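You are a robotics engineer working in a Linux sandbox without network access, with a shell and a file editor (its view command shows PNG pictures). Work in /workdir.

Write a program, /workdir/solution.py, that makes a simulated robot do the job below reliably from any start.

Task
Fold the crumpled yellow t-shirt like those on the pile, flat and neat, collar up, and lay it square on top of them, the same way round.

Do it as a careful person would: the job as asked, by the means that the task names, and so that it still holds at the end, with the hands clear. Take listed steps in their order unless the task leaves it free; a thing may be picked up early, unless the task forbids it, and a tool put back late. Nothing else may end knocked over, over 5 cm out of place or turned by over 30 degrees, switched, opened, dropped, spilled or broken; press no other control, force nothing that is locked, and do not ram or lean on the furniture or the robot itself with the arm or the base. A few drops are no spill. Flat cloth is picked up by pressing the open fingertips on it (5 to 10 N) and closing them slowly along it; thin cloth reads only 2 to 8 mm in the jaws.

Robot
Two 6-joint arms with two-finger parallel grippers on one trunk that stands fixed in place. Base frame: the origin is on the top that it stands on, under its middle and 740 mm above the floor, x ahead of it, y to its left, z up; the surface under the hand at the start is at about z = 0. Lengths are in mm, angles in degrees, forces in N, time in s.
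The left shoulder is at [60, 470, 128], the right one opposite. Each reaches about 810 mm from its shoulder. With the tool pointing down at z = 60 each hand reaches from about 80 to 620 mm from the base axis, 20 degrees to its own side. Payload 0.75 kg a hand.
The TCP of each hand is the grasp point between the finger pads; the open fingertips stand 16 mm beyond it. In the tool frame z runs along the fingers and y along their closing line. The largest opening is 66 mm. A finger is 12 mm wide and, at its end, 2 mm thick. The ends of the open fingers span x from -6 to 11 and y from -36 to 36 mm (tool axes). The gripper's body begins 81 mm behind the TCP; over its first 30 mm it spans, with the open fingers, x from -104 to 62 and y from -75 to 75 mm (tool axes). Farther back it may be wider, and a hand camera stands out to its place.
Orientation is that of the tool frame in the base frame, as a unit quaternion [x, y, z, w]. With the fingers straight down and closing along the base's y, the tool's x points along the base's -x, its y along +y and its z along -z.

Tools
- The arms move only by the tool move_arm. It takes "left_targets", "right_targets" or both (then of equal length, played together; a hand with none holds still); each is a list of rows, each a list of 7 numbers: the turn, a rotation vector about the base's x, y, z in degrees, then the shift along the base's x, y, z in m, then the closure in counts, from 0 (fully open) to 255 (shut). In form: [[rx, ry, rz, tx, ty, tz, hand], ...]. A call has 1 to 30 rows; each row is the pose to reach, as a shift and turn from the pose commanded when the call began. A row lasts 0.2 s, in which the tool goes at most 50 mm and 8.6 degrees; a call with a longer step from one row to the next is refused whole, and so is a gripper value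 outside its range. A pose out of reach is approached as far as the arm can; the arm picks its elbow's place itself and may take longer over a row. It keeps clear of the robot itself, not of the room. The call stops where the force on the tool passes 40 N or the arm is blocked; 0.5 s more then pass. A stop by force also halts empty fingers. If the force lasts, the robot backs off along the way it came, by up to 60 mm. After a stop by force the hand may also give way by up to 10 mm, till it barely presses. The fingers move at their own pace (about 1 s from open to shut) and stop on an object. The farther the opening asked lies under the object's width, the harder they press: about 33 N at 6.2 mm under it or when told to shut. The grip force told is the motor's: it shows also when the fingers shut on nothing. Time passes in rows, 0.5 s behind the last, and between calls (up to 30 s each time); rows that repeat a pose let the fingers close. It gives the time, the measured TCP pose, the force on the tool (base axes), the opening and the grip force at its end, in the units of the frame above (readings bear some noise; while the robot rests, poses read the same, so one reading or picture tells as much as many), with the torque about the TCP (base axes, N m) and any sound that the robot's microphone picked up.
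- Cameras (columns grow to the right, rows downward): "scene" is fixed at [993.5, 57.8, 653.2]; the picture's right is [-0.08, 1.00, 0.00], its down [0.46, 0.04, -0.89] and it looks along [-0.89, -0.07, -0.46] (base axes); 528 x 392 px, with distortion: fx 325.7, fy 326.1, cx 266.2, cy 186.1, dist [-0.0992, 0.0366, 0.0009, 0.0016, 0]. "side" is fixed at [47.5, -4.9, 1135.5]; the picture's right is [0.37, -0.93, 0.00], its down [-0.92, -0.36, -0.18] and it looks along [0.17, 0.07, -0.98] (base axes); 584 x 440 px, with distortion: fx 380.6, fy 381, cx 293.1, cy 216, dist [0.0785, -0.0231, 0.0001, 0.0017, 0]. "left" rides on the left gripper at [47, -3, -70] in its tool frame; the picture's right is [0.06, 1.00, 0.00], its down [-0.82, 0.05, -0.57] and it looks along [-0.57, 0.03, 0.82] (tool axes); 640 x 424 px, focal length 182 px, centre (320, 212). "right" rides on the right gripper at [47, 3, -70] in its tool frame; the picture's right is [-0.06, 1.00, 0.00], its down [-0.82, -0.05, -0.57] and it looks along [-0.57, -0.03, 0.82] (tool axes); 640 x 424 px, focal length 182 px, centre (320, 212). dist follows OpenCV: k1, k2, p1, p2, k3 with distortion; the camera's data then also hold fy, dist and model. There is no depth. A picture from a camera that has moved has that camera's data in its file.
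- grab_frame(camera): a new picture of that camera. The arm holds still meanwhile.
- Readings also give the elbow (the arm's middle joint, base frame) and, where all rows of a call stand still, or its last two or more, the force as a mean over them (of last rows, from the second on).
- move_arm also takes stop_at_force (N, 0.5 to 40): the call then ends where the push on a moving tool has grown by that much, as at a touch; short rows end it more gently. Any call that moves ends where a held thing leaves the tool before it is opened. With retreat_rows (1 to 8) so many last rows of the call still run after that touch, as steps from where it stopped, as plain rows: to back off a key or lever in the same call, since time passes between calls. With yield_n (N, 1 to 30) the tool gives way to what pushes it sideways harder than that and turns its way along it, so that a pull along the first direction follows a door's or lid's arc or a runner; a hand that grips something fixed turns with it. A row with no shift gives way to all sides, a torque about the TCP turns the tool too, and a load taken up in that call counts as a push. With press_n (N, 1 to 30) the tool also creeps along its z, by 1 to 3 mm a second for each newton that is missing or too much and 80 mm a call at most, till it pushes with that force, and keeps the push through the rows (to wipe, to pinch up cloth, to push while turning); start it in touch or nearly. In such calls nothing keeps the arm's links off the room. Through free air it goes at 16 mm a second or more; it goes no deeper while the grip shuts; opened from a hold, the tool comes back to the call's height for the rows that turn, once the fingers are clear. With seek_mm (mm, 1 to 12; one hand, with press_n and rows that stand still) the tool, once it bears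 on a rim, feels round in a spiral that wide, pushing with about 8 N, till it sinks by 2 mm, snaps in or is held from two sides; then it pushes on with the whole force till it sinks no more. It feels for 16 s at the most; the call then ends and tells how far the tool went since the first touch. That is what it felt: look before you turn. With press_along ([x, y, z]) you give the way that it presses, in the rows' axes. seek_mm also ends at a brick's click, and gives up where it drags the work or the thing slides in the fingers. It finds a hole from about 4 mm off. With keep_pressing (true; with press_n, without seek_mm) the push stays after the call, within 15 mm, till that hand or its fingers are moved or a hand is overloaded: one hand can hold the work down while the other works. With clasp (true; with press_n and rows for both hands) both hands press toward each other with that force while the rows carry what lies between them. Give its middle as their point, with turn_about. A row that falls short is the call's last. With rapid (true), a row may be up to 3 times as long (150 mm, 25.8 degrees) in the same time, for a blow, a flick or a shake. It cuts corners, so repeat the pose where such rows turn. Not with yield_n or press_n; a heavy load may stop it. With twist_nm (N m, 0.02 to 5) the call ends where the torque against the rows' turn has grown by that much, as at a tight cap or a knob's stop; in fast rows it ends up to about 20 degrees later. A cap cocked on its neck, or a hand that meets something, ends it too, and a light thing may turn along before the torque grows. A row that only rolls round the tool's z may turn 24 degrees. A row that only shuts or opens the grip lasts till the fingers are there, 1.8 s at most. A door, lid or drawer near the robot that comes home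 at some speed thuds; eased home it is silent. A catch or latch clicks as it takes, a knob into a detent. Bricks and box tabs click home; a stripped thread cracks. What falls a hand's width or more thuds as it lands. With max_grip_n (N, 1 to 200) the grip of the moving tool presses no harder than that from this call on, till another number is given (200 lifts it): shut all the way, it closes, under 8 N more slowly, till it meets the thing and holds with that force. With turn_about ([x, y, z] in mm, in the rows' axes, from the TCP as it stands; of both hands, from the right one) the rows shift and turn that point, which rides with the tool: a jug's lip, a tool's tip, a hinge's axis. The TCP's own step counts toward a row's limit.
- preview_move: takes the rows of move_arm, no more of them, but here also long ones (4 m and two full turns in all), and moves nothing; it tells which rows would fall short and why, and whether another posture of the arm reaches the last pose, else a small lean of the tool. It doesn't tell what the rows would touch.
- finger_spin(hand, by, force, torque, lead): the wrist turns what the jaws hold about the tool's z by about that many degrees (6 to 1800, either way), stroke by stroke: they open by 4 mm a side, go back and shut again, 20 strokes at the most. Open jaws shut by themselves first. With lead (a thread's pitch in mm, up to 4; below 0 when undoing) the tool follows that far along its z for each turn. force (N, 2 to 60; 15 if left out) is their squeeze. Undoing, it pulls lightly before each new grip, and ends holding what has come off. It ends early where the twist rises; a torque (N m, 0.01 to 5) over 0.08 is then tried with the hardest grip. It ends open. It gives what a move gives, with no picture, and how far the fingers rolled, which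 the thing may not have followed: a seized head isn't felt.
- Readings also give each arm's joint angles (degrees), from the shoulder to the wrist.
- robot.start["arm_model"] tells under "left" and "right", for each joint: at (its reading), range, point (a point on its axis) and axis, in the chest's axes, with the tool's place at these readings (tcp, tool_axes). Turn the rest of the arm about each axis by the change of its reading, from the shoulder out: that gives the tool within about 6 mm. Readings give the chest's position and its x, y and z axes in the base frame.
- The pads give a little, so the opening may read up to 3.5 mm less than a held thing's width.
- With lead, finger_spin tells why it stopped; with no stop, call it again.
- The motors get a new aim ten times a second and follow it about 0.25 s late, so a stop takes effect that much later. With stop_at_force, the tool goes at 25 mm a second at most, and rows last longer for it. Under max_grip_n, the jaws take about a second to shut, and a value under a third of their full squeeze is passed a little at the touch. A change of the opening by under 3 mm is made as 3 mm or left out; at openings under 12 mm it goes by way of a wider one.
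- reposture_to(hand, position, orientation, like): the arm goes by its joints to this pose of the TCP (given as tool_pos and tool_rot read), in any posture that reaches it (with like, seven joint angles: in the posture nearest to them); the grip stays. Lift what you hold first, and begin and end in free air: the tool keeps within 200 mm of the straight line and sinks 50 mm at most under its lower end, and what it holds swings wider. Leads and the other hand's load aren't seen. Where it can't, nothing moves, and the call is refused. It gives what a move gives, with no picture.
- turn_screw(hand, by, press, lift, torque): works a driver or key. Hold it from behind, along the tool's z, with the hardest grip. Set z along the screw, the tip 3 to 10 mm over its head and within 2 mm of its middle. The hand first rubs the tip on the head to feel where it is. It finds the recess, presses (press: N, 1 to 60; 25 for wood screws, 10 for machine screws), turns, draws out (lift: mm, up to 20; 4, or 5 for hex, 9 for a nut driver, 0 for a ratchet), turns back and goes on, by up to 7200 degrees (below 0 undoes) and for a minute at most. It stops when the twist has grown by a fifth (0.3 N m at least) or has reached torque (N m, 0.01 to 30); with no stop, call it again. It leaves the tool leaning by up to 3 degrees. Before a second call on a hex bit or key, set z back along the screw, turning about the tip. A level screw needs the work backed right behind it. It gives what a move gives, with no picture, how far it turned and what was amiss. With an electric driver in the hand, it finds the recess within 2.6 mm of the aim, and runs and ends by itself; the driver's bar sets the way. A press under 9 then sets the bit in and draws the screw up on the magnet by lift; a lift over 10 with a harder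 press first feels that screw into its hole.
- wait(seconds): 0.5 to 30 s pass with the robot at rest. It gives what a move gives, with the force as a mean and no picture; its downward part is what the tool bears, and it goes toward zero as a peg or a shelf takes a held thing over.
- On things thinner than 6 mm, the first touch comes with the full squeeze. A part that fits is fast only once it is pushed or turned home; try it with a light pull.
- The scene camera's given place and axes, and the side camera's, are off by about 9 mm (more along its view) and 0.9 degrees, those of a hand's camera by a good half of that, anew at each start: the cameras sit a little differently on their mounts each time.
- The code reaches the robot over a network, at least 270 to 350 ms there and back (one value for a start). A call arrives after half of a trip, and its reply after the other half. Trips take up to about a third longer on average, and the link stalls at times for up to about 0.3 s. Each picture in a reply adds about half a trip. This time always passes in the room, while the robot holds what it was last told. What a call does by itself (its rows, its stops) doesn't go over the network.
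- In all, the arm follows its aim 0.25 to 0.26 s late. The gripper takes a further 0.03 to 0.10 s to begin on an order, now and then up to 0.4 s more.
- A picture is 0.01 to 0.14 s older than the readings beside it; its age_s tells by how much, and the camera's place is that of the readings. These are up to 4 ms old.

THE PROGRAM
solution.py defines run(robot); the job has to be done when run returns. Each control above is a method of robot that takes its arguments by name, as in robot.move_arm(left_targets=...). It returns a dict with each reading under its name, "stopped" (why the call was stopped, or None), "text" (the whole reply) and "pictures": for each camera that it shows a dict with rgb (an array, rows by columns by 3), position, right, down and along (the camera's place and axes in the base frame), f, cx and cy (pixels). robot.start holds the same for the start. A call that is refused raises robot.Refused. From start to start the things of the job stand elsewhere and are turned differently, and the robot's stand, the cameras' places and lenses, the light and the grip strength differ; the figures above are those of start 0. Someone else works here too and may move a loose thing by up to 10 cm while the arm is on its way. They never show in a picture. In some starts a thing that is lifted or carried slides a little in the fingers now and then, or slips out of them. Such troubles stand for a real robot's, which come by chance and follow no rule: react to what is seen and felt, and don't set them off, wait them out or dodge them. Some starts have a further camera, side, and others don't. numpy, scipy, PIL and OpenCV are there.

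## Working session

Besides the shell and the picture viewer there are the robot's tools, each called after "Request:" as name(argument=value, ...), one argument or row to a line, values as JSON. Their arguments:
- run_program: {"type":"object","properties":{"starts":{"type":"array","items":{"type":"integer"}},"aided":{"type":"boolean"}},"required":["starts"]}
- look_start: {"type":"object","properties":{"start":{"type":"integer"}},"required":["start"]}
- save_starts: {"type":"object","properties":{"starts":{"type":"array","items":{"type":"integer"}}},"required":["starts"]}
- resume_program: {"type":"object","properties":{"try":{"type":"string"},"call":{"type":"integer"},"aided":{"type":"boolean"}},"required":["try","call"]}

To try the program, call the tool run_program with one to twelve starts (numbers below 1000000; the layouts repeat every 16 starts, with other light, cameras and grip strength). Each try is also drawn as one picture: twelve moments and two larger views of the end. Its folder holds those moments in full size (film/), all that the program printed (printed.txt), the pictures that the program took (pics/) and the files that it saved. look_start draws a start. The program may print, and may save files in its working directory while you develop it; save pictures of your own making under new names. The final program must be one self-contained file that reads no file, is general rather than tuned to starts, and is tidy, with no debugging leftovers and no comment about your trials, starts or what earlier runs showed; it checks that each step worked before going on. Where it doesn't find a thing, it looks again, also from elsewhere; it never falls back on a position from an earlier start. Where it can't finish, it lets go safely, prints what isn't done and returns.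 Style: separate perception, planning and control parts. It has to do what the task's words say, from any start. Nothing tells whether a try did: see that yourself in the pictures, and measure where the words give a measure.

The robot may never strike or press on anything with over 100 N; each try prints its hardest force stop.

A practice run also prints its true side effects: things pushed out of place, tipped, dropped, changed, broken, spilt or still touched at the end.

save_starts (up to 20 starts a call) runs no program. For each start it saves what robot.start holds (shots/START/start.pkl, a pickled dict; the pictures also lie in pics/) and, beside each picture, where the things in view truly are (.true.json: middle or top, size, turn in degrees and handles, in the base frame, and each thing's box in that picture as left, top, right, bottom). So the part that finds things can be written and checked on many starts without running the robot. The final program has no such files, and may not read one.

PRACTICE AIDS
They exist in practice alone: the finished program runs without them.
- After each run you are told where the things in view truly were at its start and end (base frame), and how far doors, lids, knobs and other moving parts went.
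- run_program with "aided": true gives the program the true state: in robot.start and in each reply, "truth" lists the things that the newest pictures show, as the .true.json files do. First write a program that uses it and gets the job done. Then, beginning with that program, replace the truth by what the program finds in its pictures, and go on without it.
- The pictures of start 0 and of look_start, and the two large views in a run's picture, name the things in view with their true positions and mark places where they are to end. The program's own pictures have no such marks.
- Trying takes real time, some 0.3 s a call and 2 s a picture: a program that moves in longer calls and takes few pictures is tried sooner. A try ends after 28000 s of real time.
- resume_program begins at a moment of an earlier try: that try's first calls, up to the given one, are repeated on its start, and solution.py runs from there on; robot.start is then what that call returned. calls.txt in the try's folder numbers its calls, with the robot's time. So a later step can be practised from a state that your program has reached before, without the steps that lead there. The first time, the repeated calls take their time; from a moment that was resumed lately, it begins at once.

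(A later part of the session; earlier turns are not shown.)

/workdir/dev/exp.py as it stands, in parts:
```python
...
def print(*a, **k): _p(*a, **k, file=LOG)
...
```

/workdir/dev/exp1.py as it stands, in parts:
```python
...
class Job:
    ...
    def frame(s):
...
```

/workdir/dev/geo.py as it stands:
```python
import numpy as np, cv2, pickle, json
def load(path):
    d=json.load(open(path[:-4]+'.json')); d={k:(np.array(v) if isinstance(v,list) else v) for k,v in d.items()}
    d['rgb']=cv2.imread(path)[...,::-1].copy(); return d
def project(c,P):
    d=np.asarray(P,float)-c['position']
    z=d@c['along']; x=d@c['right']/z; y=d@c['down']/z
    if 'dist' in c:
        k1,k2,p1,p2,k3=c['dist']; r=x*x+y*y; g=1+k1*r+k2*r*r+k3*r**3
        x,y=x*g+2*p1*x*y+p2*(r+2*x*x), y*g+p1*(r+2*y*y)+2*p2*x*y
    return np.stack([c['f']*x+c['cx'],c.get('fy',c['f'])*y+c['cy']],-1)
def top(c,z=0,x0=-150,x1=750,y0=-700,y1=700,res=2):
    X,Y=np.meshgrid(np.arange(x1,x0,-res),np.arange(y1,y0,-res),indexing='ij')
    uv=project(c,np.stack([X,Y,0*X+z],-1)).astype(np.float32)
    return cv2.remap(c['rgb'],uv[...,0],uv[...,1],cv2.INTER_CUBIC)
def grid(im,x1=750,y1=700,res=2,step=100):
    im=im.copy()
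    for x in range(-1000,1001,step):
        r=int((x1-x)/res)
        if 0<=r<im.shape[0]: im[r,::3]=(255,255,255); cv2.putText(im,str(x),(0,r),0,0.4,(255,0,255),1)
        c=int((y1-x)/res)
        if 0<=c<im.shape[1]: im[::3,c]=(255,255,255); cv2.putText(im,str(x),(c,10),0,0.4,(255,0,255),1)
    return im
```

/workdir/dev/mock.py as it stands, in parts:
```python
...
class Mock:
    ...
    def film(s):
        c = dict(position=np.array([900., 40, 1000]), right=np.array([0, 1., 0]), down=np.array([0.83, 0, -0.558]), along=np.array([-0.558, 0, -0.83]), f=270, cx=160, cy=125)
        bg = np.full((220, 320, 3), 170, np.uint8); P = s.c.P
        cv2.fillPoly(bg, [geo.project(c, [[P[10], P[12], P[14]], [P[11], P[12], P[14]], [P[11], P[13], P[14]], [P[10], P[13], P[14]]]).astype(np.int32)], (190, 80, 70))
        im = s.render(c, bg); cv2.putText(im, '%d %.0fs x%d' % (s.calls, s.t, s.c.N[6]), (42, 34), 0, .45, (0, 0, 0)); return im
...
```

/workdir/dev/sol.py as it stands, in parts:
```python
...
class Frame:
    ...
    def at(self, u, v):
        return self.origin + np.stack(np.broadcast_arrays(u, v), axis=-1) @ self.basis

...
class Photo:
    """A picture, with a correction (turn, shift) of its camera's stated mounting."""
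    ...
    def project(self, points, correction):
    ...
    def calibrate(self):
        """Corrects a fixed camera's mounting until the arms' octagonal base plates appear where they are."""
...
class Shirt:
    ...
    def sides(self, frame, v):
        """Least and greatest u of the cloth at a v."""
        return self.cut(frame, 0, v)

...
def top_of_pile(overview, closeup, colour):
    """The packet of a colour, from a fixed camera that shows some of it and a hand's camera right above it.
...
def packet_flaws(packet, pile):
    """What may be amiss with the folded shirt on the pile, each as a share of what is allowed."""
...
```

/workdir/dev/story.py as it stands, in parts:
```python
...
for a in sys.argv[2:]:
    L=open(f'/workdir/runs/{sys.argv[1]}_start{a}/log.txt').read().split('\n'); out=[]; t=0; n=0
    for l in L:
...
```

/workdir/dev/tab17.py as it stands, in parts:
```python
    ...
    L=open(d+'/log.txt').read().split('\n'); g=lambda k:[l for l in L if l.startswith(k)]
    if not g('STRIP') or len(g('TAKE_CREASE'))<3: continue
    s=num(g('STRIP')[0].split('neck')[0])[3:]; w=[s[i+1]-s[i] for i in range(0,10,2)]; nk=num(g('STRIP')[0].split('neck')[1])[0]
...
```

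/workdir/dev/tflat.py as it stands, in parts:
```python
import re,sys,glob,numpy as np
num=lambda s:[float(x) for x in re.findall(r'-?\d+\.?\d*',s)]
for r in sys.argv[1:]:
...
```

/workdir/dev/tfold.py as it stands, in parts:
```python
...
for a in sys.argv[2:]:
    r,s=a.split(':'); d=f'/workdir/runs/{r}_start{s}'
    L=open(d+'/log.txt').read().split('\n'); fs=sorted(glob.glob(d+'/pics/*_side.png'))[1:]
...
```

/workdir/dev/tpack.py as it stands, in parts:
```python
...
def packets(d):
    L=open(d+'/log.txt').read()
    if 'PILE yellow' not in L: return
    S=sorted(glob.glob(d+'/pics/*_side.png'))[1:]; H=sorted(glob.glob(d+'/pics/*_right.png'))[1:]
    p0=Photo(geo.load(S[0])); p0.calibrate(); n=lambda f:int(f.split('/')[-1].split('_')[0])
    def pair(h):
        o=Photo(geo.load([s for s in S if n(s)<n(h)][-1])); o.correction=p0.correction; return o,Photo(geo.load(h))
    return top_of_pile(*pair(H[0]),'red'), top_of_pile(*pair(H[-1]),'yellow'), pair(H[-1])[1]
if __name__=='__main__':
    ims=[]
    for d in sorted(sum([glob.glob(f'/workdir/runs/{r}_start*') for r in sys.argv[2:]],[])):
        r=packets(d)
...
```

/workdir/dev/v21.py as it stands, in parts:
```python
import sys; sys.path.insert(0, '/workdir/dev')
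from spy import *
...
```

```bash
cd /workdir; cat > dev/film.py <<'EOF'
import sys,glob,cv2,numpy as np,re
# film.py out cols scale run:start:first:last ...
out,cols,sc=sys.argv[1],int(sys.argv[2]),float(sys.argv[3]); ims=[]
num=lambda s:[float(x) for x in re.findall(r'-?\d+\.?\d*',s)]
for a in sys.argv[4:]:
    r,s,lo,hi=a.split(':'); d=f'/workdir/runs/{r}_start{s}'; n=0; pin={}; last=None
    for l in open(d+'/log.txt'):
        m=re.match(r'  #(\d+)',l)
        if m: n=int(m[1])
        if l.startswith('LOOK'): last=n
        if l.startswith('PINCH'): pin.setdefault(last,[]).append((l.split()[1],num(l.split(']')[0]),num(l.split('held')[1])[0]))
    for f in sorted(glob.glob(d+'/v*.png')):
        k=int(f.split('/v')[-1].split('_')[0])
        if not int(lo)<=k<=int(hi): continue
        im=cv2.imread(f)
        for h,p,w in pin.get(k,[]):
            u=(int(649-(p[1]+620)/2),int(379-(p[0]+100)/2)); cv2.circle(im,u,7,(255,0,255) if h=='left' else (255,255,0),2); cv2.putText(im,'%.1f'%w,(u[0]+8,u[1]+14),0,.45,(255,255,255))
        im=cv2.resize(im[20:330,40:540],None,fx=sc,fy=sc,interpolation=cv2.INTER_AREA)
        cv2.putText(im,f'{s}:'+f.split('/v')[-1][:-4],(3,12),0,.4,(255,255,255)); ims.append(im)
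ims+=[0*ims[0]]*(-len(ims)%cols)
cv2.imwrite(out,np.vstack([np.hstack(ims[i:i+cols]) for i in range(0,len(ims),cols)]))
EOF
rm -f view/*.png; python3 dev/film.py view/a.png 4 0.72 021:18:47:200 021:23:62:200; python3 dev/film.py view/b.png 4 0.72 021:27:69:200 021:29:69:125; sed -n '/FORCED/,$p' runs/021_start23/log.txt | sed -E "s/, \{'left.*\}\)/)/" | cut -c1-260 | head -42
```

```text
FORCED held
SETBACK in stack : forced
SETBACK in fold_and_stack : forced
  #59 t=140.2 real=101 cpu=0.3 | l [326. 141.  72.] F[ 1. -3.  2.] w5.5 | r [316.  57.  72.] F[0. 2. 2.] w5.9  
  #60 t=141.7 real=25 cpu=0.0 | l [325. 147. 116.] F[ 0. -1. -4.] w34.4 | r [315.  55. 107.] F[ 0.  2. -4.] w34.0  
  #61 t=144.5 real=12 cpu=0.1 | l [302. 538. 232.] F[-0. -0. -3.] w65.9 | r [ 300. -542.  233.] F[-1.  0. -4.] w65.5  
  #62 pic [[296, 106, 1], [297, 57, 1], [310, 133, 7], [335, 72, 4]] [327.0, 80.0, 3.0] 0.16 92.0 corners [[358, 170], [249, 170], [243, 18], [365, -1]] red [[135.0, -251.0, 52.0]]
LOOK spread area 230
  #63 t=147.7 real=7 cpu=0.2 | l [263. 169.  42.] F[ 0. -0.  3.] w30.3  
  #64 t=154.5 real=110 cpu=0.0 | l [260. 168.  22.] F[-0. -1.  0.] w1.1  
PINCH left [262. 167.] (8, 30, 3, 0.7, 1.0, 10) dev 0 lean [0. 0.] held 1.1 at [259. 170.   6.]
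  #65 t=158.3 real=18 cpu=0.1 | l [366.  -1. 575.] F[-3.  2. -4.] w1.1  
  #66 t=163.3 real=7 cpu=0.1 | l [332. 537.  45.] F[1. 0. 2.] w1.1  
  #67 pic [[298, 104, 1], [296, 56, 1], [311, 132, 8], [335, 72, 4]] [327.0, 80.0, 3.0] 0.17 91.0 corners [[365, -1], [358, 170], [248, 161], [242, 16]] red [[135.0, -251.0, 52.0]]
LOOK take_both_ends area 236
  #68 t=167.1 real=6 cpu=0.3 | r [364.  16.  40.] F[1. 1. 2.] w34.0  
  #69 t=169.8 real=30 cpu=0.0 | r [359.  14.  21.] F[-4. -5. -1.] w3.3  
PINCH right [364.  14.] (12, 34, 3, 0.7, 0.6, 10) dev -10 lean [0. 0.] held 3.3 at [360.  11.   5.]
  #70 t=172.4 real=42 cpu=0.1 | l [157. 355. 412.] F[ 0. -0. -4.] w1.1 | r [ 160. -120.  405.] F[1. 6. 4.] w3.3  
  #71 t=175.8 real=47 cpu=0.2 | l [491. 355.  28.] F[-7.  2.  2.] w1.1 | r [ 491. -123.   32.] F[0. 1. 1.] w3.3  
  #72 pic [[242, -16, 2], [191, -129, 2], [397, -128, 12], [268, -138, 1]] [478.0, -115.0, 11.0] 0.28 52.0 corners [[494, -67], [148, -75], [139, -120], [508, -121]] red [[135.0, -251.0, 52.0]]
LOOK open_out area 376
  #73 t=178.1 real=23 cpu=0.2 | r [ 496. -126.   84.] F[-9. -7. -2.] w34.0  
  #74 t=180.5 real=8 cpu=0.1 | r [ 149. -104.   43.] F[0. 1. 2.] w34.0  
  #75 t=187.4 real=71 cpu=0.0 | r [ 148. -108.   23.] F[ 1. -0.  0.] w4.4  
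PINCH right [ 146. -103.] (12, 34, 3, 0.7, 0.6, 10) dev 10 lean [0. 0.] held 4.4 at [ 145. -109.    7.]
  #76 t=190.3 real=37 cpu=0.1 | l [160. 356. 410.] F[-0.  1. -3.] w1.1 | r [ 162. -120.  405.] F[ 0.  1. -4.] w4.4  
  #77 t=193.7 real=49 cpu=0.1 | l [492. 357.  29.] F[-6.  2.  0.] w1.1 | r [ 492. -123.   30.] F[-2. -1.  2.] w4.4  
  #78 pic [[377, -195, 2], [476, -146, 2], [203, -116, 17], [129, -129, 1]] [276.0, -51.0, 3.0] 0.3 64.0 corners [[506, -104], [173, -37], [109, -128], [509, -138]] red [[135.0, -251.0, 52.0]]
LOOK open_out area 410
  #79 t=196.0 real=26 cpu=0.2 | r [ 496. -127.   80.] F[-8. -6. -2.] w34.4  
  #80 t=198.5 real=7 cpu=0.1 | r [ 131. -129.   41.] F[0. 2. 5.] w34.0  
  #81 t=200.8 real=36 cpu=0.0 | r [ 127. -134.   24.] F[ 0.  0. -4.] w3.0  
PINCH right [ 126. -129.] (12, 34, 3, 0.7, 0.6, 10) dev 10 lean [0. 0.] held 3.0 at [ 125. -135.    8.]
  #82 t=203.8 real=42 cpu=0.2 | l [158. 355. 410.] F[ 0.  1. -2.] w1.1 | r [ 160. -118.  404.] F[2. 7. 6.] w3.0  
  #83 t=207.3 real=50 cpu=0.2 | l [492. 356.  28.] F[-6.  2.  2.] w1.1 | r [ 490. -123.   32.] F[-2. -2.  1.] w3.0  
  #84 pic [[223, -168, 61], [336, -116, 1], [135, -147, 1], [497, -129, 14]] [267.0, -73.0, 41.0] 0.29 68.0 corners [[496, -99], [192, -12], [110, -149], [492, -141]] red [[134.0, -258.0, 52.0]]
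LOOK open_out area 421
  #85 t=209.8 real=28 cpu=0.3 | r [ 495. -127.   83.] F[-9. -8. -2.] w34.0  
  #86 t=212.5 real=16 cpu=0.1 | r [ 126. -142.   57.] F[-1. -2.  3.] w34.0 stopped in row 7 (right hand): the force on the tool passed its limit at 40 N (the readings are from after the stop); the commanded pose is now the measured one ["right joints allow a t
SETBACK in move : stopped in row 7 (right hand): the force on the tool passed its limit at 40 N (the readings are from after the stop); the commanded pose is now the measured one
SETBACK in pinch : stopped in row 7 (right hand): the force on the tool passed its limit at 40 N (the readings are from after the stop); the commanded pose is now the measured one
```

View /workdir/view/a.png

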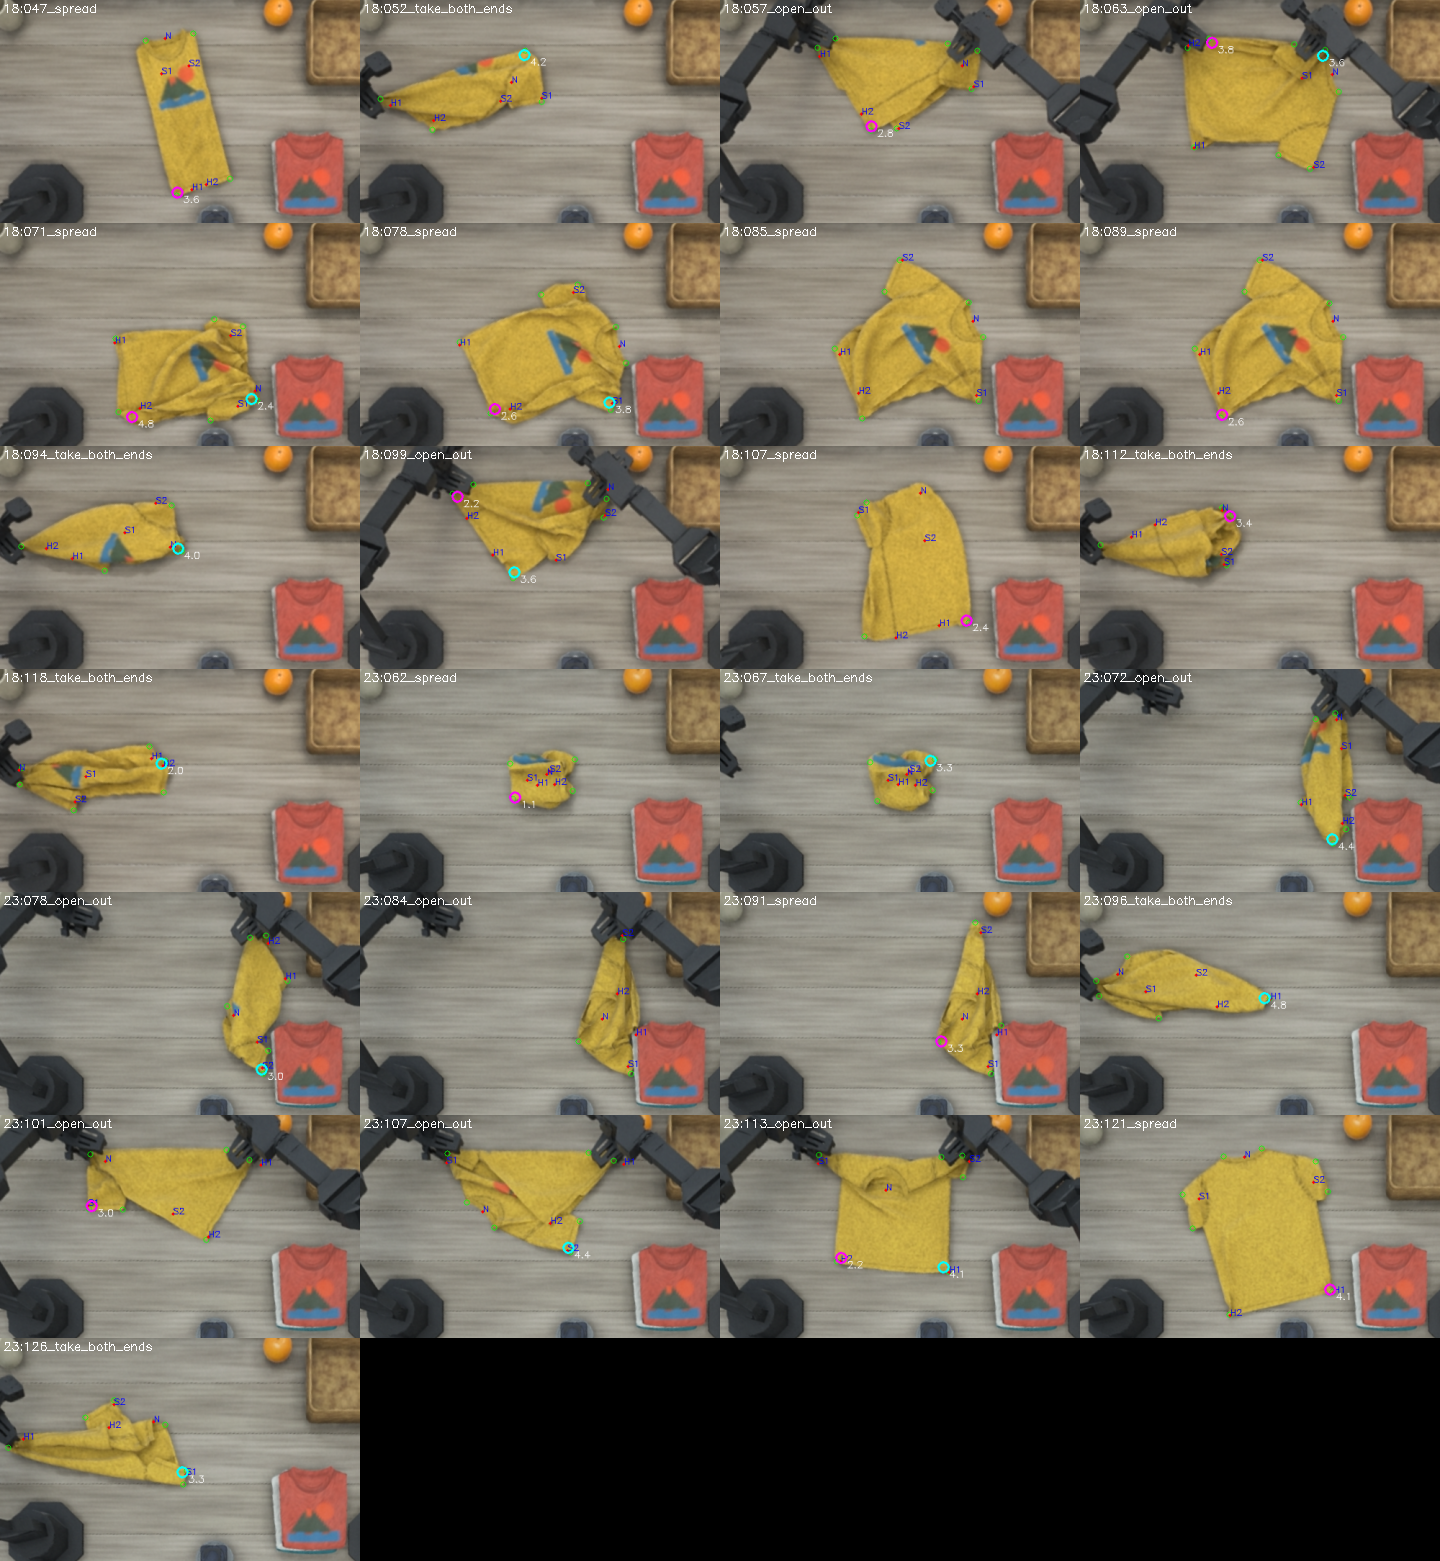

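View /workdir/view/b.png

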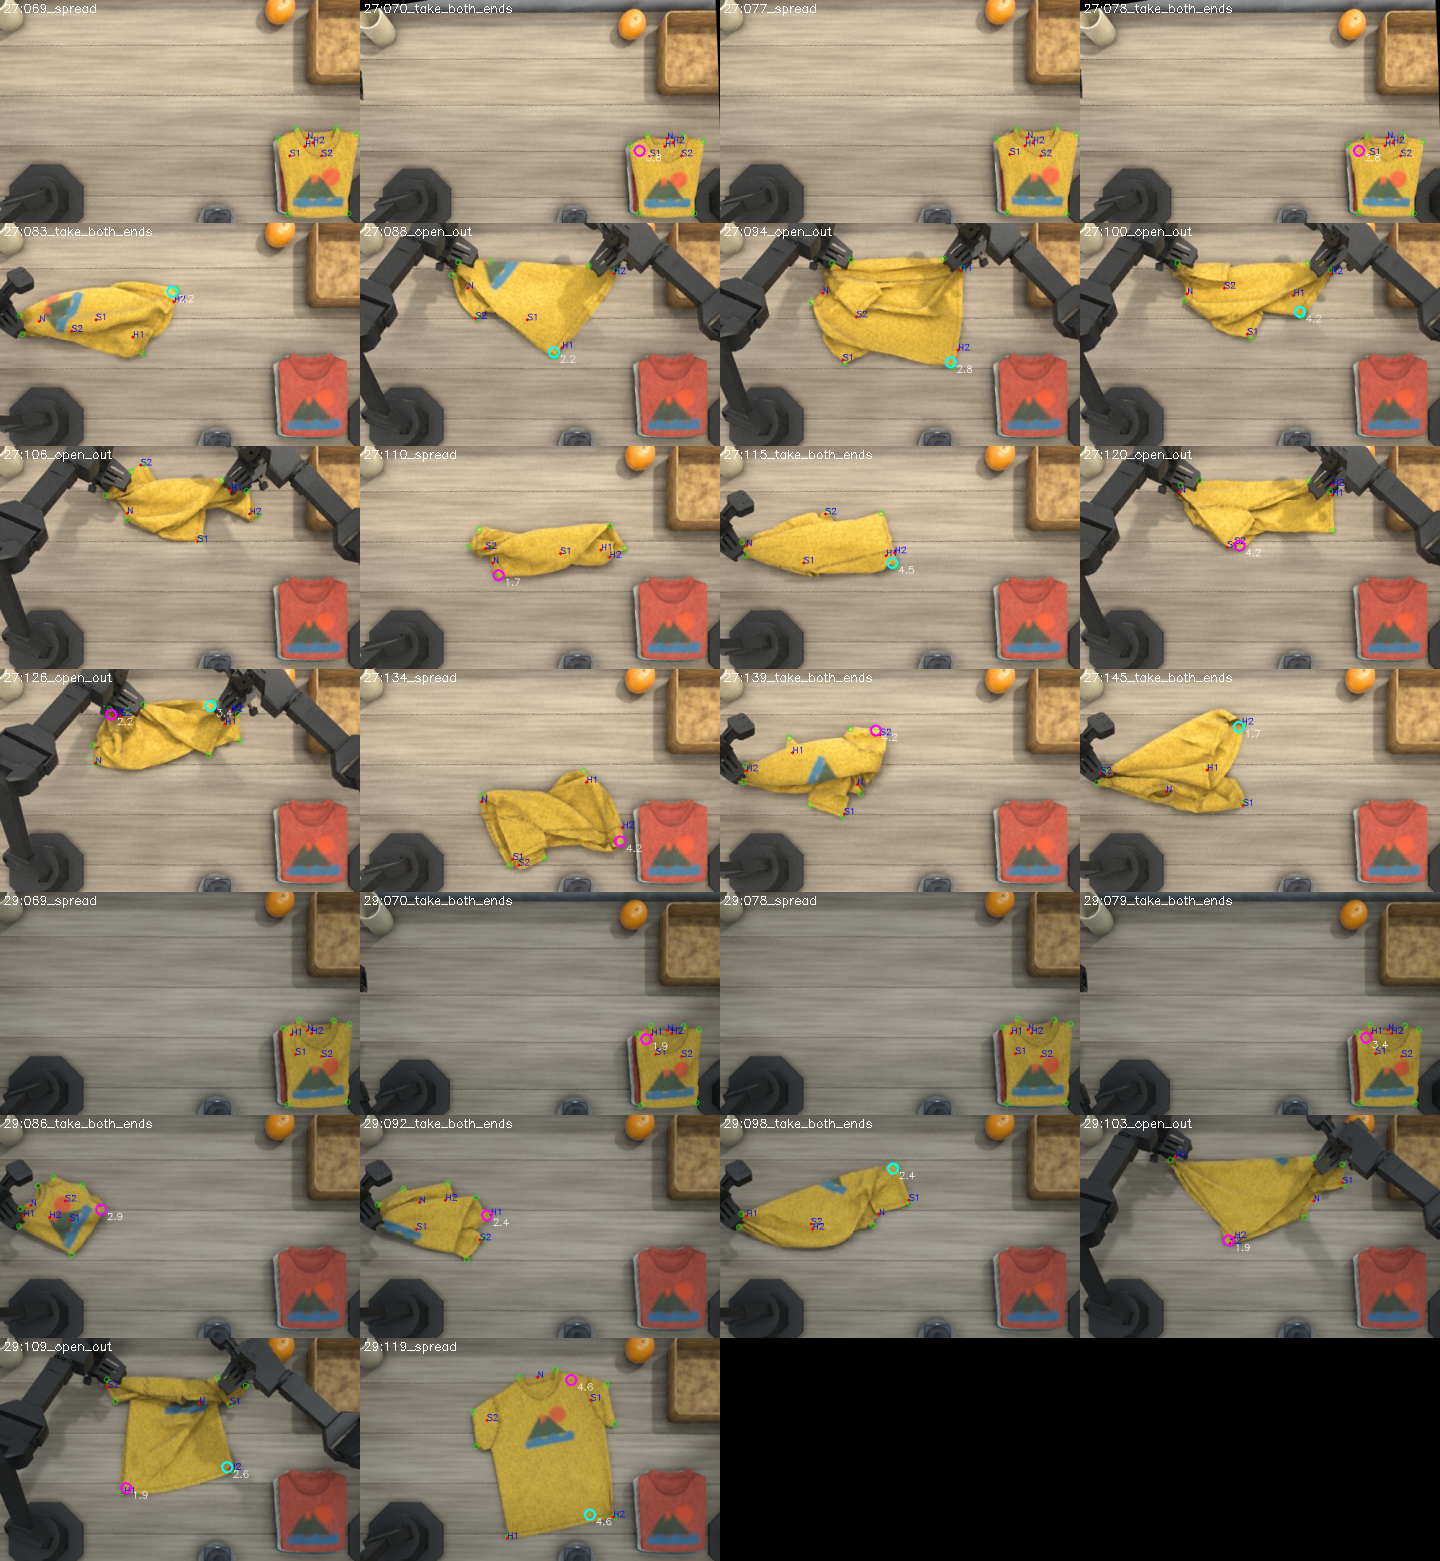

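```bash
cd /workdir; for s in 26 27 29 25; do echo == $s; sed -n '/^PILE yellow/,$p' runs/021_start$s/log.txt | sed -E "s/, \{'left.*\}\)/)/; s/pic .* red/red/" | cut -c1-200 | head -24; done; grep -n "red \[" runs/021_start26/log.txt | sed -E "s/pic .* red/red/" | head -20
```

```text
== 26
PILE yellow [ 126. -248.] -1.1 [204. 236.] 80
SETBACK in packet_flaws : the collar does not show at the shirt's far end
SETBACK in packet_flaws : the collar does not show at the shirt's far end
SETBACK in fold_and_stack : the collar does not show at the shirt's far end
  #80 t=174.4 real=2 cpu=0.3 | l [299. 539. 238.] F[-2. -0. -1.] w65.9  
  #81 t=175.7 real=2 cpu=0.0 | r [ 306. -537.  239.] F[ 0. -0.  3.] w65.9  
  #82 t=177.0 real=2 cpu=0.0 | l [299. 539. 238.] F[-2. -1. -2.] w65.9 | r [ 306. -537.  239.] F[ 1. -0.  2.] w65.9  
  #83 red [[135.0, -251.0, 52.0]]
LOOK spread area 487
  #84 red [[135.0, -251.0, 52.0]]
LOOK take_both_ends area 422
  #85 t=181.6 real=7 cpu=0.2 | l [ 190. -163.  104.] F[ 0. -2.  3.] w30.2  
  #86 t=188.3 real=101 cpu=0.0 | l [ 185. -165.   90.] F[-5. 15. -1.] w0.2  
  #87 t=189.9 real=32 cpu=0.0 | l [ 190. -168.   84.] F[ 2. -6. -0.] w40.1  
  #88 t=196.6 real=81 cpu=0.0 | l [ 177. -174.   90.] F[-3. 15. -2.] w2.3  
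PINCH left [ 187. -171.] (30, 30, -5, 0.7, 0.3, 8) dev 25 lean [  2. -24.] held 2.3 at [ 177. -179.   71.]
  #89 t=199.4 real=44 cpu=0.1 | l [376.  -8. 560.] F[ 1. -2. -3.] w2.1  
  #90 t=204.4 real=49 cpu=0.1 | l [332. 538.  45.] F[ 2. -0.  3.] w2.1  
  #91 red [[133.0, -261.0, 52.0]]
LOOK take_both_ends area 598
  #92 t=208.4 real=25 cpu=0.3 | r [326.  98.  35.] F[ -6. -14.  -1.] w33.4  
  #93 t=215.3 real=36 cpu=0.0 | r [326. 100.  20.] F[-5. -9. -2.] w3.0  
PINCH right [326. 105.] (12, 34, 3, 0.7, 0.6, 10) dev -5 lean [ 1. 16.] held 3.0 at [326. 102.   2.]
  #94 t=218.2 real=20 cpu=0.2 | l [160. 336. 410.] F[-0. -1. -5.] w2.1 | r [160. -97. 406.] F[2. 8. 7.] w3.2  
== 27
PILE yellow [ 130. -260.] 0.0 [194. 226.] 79
RESULT [-4. -4.] -1 [194. 226.] 0.9 neck [ -2. 116.] rise 19 0.44 0.68 0.23 0.71 0.03 0.16 0.13
FORCED final
SETBACK in fold_and_stack : forced
  #66 t=144.5 real=2 cpu=0.3 | l [302. 541. 236.] F[-2. -1. -0.] w66.1  
  #67 t=145.7 real=1 cpu=0.0 | r [ 301. -536.  242.] F[ 0. -0.  2.] w66.1  
  #68 t=147.0 real=2 cpu=0.0 | l [303. 541. 236.] F[-2. -1.  0.] w66.1 | r [ 301. -536.  242.] F[-0.  0.  2.] w66.1  
  #69 red [[135.0, -251.0, 52.0]]
LOOK spread area 464
  #70 red [[135.0, -251.0, 52.0]]
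LOOK take_both_ends area 393
  #71 t=151.3 real=9 cpu=0.2 | l [ 201. -171.  100.] F[0. 0. 2.] w30.5  
  #72 t=157.9 real=144 cpu=0.0 | l [ 196. -174.   91.] F[-4. 12.  1.] w0.8  
PINCH left [ 200. -179.] (30, 30, -5, 0.7, 0.3, 8) dev 15 lean [ -6. -27.] held 0.8 at [ 194. -180.   72.]
  #73 t=161.1 real=32 cpu=0.1 | l [371.  -5. 566.] F[ 5. -6.  5.] w0.6  
SETBACK in carry : the shirt slipped from the left hand
SETBACK in fold_and_stack : the shirt slipped from the left hand
SETBACK in move : the left hand cannot reach [370. -10. 625.]
  #74 t=164.5 real=4 cpu=0.1 | l [307. 542. 240.] F[5. 2. 3.] w66.1  
  #75 t=165.7 real=2 cpu=0.0 | r [ 301. -537.  240.] F[-0.  0.  1.] w66.1  
  #76 t=166.9 real=2 cpu=0.0 | l [306. 542. 238.] F[5. 1. 3.] w66.1 | r [ 301. -537.  240.] F[-0.  0.  0.] w66.1  
  #77 red [[135.0, -251.0, 52.0]]
LOOK spread area 464
  #78 red [[135.0, -251.0, 52.0]]
== 29
PILE yellow [ 134. -263.] 2.3 [180. 223.] 80
RESULT [-5. -0.] 1 [180. 223.] 0.9 neck [ -4. 110.] rise 26 0.35 0.89 0.18 0.65 -0.03 0.23 0.27
FORCED final
SETBACK in fold_and_stack : forced
  #66 t=146.6 real=2 cpu=0.4 | l [300. 542. 239.] F[-3. -1. -0.] w66.0  
  #67 t=147.9 real=1 cpu=0.0 | r [ 303. -540.  237.] F[ 0. -1.  1.] w66.0  
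  #68 t=149.2 real=2 cpu=0.0 | l [300. 542. 239.] F[-2. -0. -2.] w66.0 | r [ 303. -540.  237.] F[ 2. -0.  1.] w66.0  
  #69 red [[135.0, -251.0, 52.0]]
LOOK spread area 418
  #70 red [[135.0, -251.0, 52.0]]
LOOK take_both_ends area 365
  #71 t=153.5 real=10 cpu=0.2 | l [ 210. -186.   95.] F[ 0. -2.  3.] w29.5  
  #72 t=160.2 real=130 cpu=0.0 | l [ 207. -192.   89.] F[-3.  8.  3.] w1.9  
PINCH left [ 209. -197.] (30, 30, -5, 0.7, 0.3, 8) dev 25 lean [ -4. -32.] held 1.9 at [ 206. -199.   70.]
  #73 t=162.5 real=34 cpu=0.1 | l [ 250. -144.  217.] F[-2.  5. -2.] w0.0 stopped in row 4 (left hand): the held thing left the tool; the commanded pose is now the measured one ["left joints allow a t
SETBACK in move : stopped in row 4 (left hand): the held thing left the tool; the commanded pose is now the measured one
SETBACK in carry : stopped in row 4 (left hand): the held thing left the tool; the commanded pose is now the measured one
SETBACK in fold_and_stack : stopped in row 4 (left hand): the held thing left the tool; the commanded pose is now the measured one
  #74 t=164.0 real=2 cpu=0.0 | l [ 252. -146.  261.] F[  6. -15.   4.] w34.1  
  #75 t=166.7 real=4 cpu=0.1 | l [297. 537. 245.] F[-4. -0. -3.] w66.0  
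  #76 t=168.0 real=2 cpu=0.0 | r [ 302. -541.  236.] F[-1. -0.  1.] w66.0  
  #77 t=169.3 real=2 cpu=0.0 | l [298. 539. 245.] F[-4. -1. -2.] w66.0 | r [ 302. -541.  236.] F[0. 0. 1.] w66.0  
  #78 red [[135.0, -251.0, 52.0]]
LOOK spread area 418
== 25
PILE yellow [ 134. -251.] -1.4 [179. 224.] 85
RESULT [1. 0.] -2 [179. 224.] 0.92 neck [ -8. 114.] rise 28 0.41 1.01 0.38 0.35 -0.02 0.17 0.53
FORCED final
SETBACK in fold_and_stack : forced
  #66 t=148.5 real=2 cpu=0.4 | l [301. 542. 236.] F[-3. -1. -2.] w65.5  
  #67 t=149.8 real=1 cpu=0.0 | r [ 304. -539.  238.] F[ 1. -0.  2.] w66.1  
  #68 t=151.0 real=2 cpu=0.0 | l [302. 542. 236.] F[-3. -1. -2.] w65.5 | r [ 304. -539.  238.] F[ 0. -0.  2.] w66.1  
  #69 red [[135.0, -251.0, 52.0]]
LOOK spread area 428
  #70 red [[135.0, -251.0, 52.0]]
LOOK take_both_ends area 372
  #71 t=155.5 real=9 cpu=0.3 | l [ 219. -179.   93.] F[-4. 14. -0.] w30.0  
  #72 t=162.5 real=126 cpu=0.0 | l [ 213. -184.   84.] F[-4. 11. -2.] w0.3  
  #73 t=164.6 real=34 cpu=0.0 | l [ 216. -186.   84.] F[ 2. -4.  2.] w40.3  
  #74 t=171.4 real=102 cpu=0.0 | l [ 205. -190.   84.] F[-5. 14. -1.] w2.8  
PINCH left [ 216. -190.] (30, 30, -5, 0.7, 0.3, 8) dev 35 lean [ -5. -32.] held 2.8 at [ 204. -196.   65.]
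  #75 t=174.5 real=50 cpu=0.1 | l [375.  -4. 560.] F[ 1. -2. -2.] w2.5  
  #76 t=179.4 real=50 cpu=0.1 | l [330. 538.  46.] F[ 1. -1.  2.] w2.5  
  #77 red [[135.0, -251.0, 52.0]]
LOOK take_both_ends area 616
  #78 t=183.2 real=34 cpu=0.2 | r [386. 105.  40.] F[2. 2. 3.] w33.6  
  #79 t=185.4 real=22 cpu=0.0 | r [384. 103.  18.] F[-5. -7. -2.] w1.7  
PINCH right [385. 113.] (12, 34, 3, 0.7, 0.6, 10) dev -30 lean [-3. 28.] held 1.7 at [384. 108.  -1.]
  #80 t=188.1 real=29 cpu=0.1 | l [157. 333. 407.] F[ 0. -0. -4.] w2.5 | r [159. -94. 409.] F[2. 9. 8.] w1.7  
2:  #2 red [[135.0, -251.0, 52.0]]
4:  #3 red [[135.0, -251.0, 52.0]]
7:PILE red [ 134. -253.] 1.2 [180. 216.] 63
8:  #7 red [[135.0, -251.0, 52.0]]
15:  #12 red [[135.0, -251.0, 52.0]]
22:  #17 red [[135.0, -251.0, 52.0]]
33:  #25 red [[135.0, -251.0, 52.0]]
45:  #32 red [[135.0, -251.0, 52.0]]
56:  #39 red [[135.0, -251.0, 52.0]]
59:  #40 red [[135.0, -251.0, 52.0]]
62:PILE red [ 134. -253.] 1.3 [180. 216.] 62
86:  #58 red [[135.0, -251.0, 52.0]]
101:  #65 red [[135.0, -251.0, 52.0]]
116:  #72 red [[135.0, -251.0, 52.0]]
122:  #76 red [[135.0, -251.0, 52.0]]
132:  #83 red [[135.0, -251.0, 52.0]]
134:  #84 red [[135.0, -251.0, 52.0]]
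143:  #91 red [[133.0, -261.0, 52.0]]
150:  #96 red [[133.0, -261.0, 52.0]]
158:  #102 red [[133.0, -261.0, 52.0]]
```

```bash
cd /workdir; cat > dev/tpack2.py <<'EOF'
import sys, glob, re; sys.path.insert(0,'/workdir/dev')
import geo, sol, numpy as np, cv2
from sol import *
np.set_printoptions(precision=0, suppress=True, linewidth=220)
num=lambda s:[float(x) for x in re.findall(r'-?\d+\.?\d*',s)]
def packets(d):
    S=sorted(glob.glob(d+'/pics/*_side.png'))[1:]; H=sorted(glob.glob(d+'/pics/*_right.png'))[1:]; n=lambda f:int(f.split('/')[-1].split('_')[0])
    p0=Photo(geo.load(S[0])); p0.calibrate()
    def pair(k):
        h=[h for h in H if n(h)<=k][-1]; o=Photo(geo.load([s for s in S if n(s)<n(h)][-1])); o.correction=p0.correction; return o,Photo(geo.load(h))
    info={}
    for l in open(d+'/log.txt'):
        m=re.match(r'  #(\d+)',l)
        if m: k=int(m[1])
        if l.startswith('STRIP'): s=num(l.split('neck')[0])[3:]; info=dict(w=[int(s[i+1]-s[i]) for i in range(0,10,2)],nk=num(l.split('neck')[1])[0],laid=[])
        if l.startswith('TAKE_CREASE'): t=num(l); info['catch']=(t[12],t[25])
        if l.startswith('BED'): b=num(l.split('sides')[1].split('next')[0]); info['laid'].append((int(b[3]-b[2]),*[int(x) for x in num(l.split('aside')[1])[:2]]))
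        if l.startswith('PILE red'): red=k
        if l.startswith('PILE yellow'):
            o,c=pair(k); yield top_of_pile(*pair(red),'red'), top_of_pile(o,c,'yellow'), o, c, info
if __name__=='__main__':
    ims=[]
    for d in sorted(sum([glob.glob(f'/workdir/runs/{r}_start*') for r in sys.argv[2:]],[])):
      for pile,p,o,ph,info in packets(d):
        sh=p.shirt; ps=np.array([sh.sides(pile.frame,v) for v in (-70,0,65)])*(-1,1)-pile.size[0]/2
        try: fl=' '.join('%.2f'%v for v in packet_flaws(p,pile).values())
        except Setback: fl='no collar'
        print(d.split('/')[-1],*info.values(),'|',p.size,'edges',ps.ravel(),fl)
        U,V=np.meshgrid(np.arange(125,-125,-0.9),np.arange(140,-140,-0.9))
        uv=ph.project(np.dstack([pile.frame.at(U,V),0*U+p.top-10]),ph.correction).astype(np.float32); im=cv2.remap(ph.data['rgb'],uv[...,0],uv[...,1],cv2.INTER_CUBIC)
        P=lambda u,v:(int((125-u)/.9),int((140-v)/.9)); cv2.rectangle(im,P(94.5,114.5),P(-94.5,-114.5),(255,255,255),1)
        cv2.putText(im,d.split('/')[-1],(3,12),0,.45,(255,255,255)); ims.append(im)
    cols=5; ims+=[0*ims[0]]*(-len(ims)%cols)
    cv2.imwrite(sys.argv[1],np.vstack([np.hstack(ims[i:i+cols]) for i in range(0,len(ims),cols)])[...,::-1])
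EOF
rm -f view/*.png; python3 dev/tpack2.py view/a.png 021; grep -h "^STRIP" runs/021_start*/log.txt | python3 -c "
import sys,re,numpy as np
num=lambda s:[float(x) for x in re.findall(r'-?\d+\.?\d*',s)]
A=[]
for l in sys.stdin:
    s=num(l.split('neck')[0])[3:]; A.append([s[i+1]-s[i] for i in range(0,10,2)]+[num(l.split('neck')[1])[0]])
A=np.array(A); print(len(A),A.mean(0).round(1),A.std(0).round(1))"; cat runs/0{16,17,19,20,21}_start*/log.txt | grep -oE " w[0-9]\.[0-9]" | sort | uniq -c | head -24 | tr '\n' ' '
```

```text
20 [155.8 155.6 154.2 152.8 156.7  -0.7] [6.9 7.  6.6 6.5 7.6 5.2]
      4  w0.0       1  w0.2       1  w0.3       1  w0.6       1  w0.8      10  w1.1       3  w1.2      29  w1.4       5  w1.5      36  w1.6      34  w1.7      20  w1.8      34  w1.9      73  w2.0      13  w2.1     121  w2.2      16  w2.3      61  w2.4      67  w2.5      70  w2.6      27  w2.7     101  w2.8      79  w2.9     159  w3.0 Traceback (most recent call last):
  File "/workdir/dev/tpack2.py", line 24, in <module>
    for pile,p,o,ph,info in packets(d):
                            ~~~~~~~^^^
  File "/workdir/dev/tpack2.py", line 20, in packets
    o,c=pair(k); yield top_of_pile(*pair(red),'red'), top_of_pile(o,c,'yellow'), o, c, info
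                                                      ~~~~~~~~~~~^^^^^^^^^^^^^^
  File "/workdir/dev/sol.py", line 442, in top_of_pile
    raise Setback(f"the two pictures of the {colour} shirt do not agree")
sol.Setback: the two pictures of the yellow shirt do not agree
```

View /workdir/view/a.png

```text
The path /workdir/view/a.png does not exist. Please provide a valid path.
```

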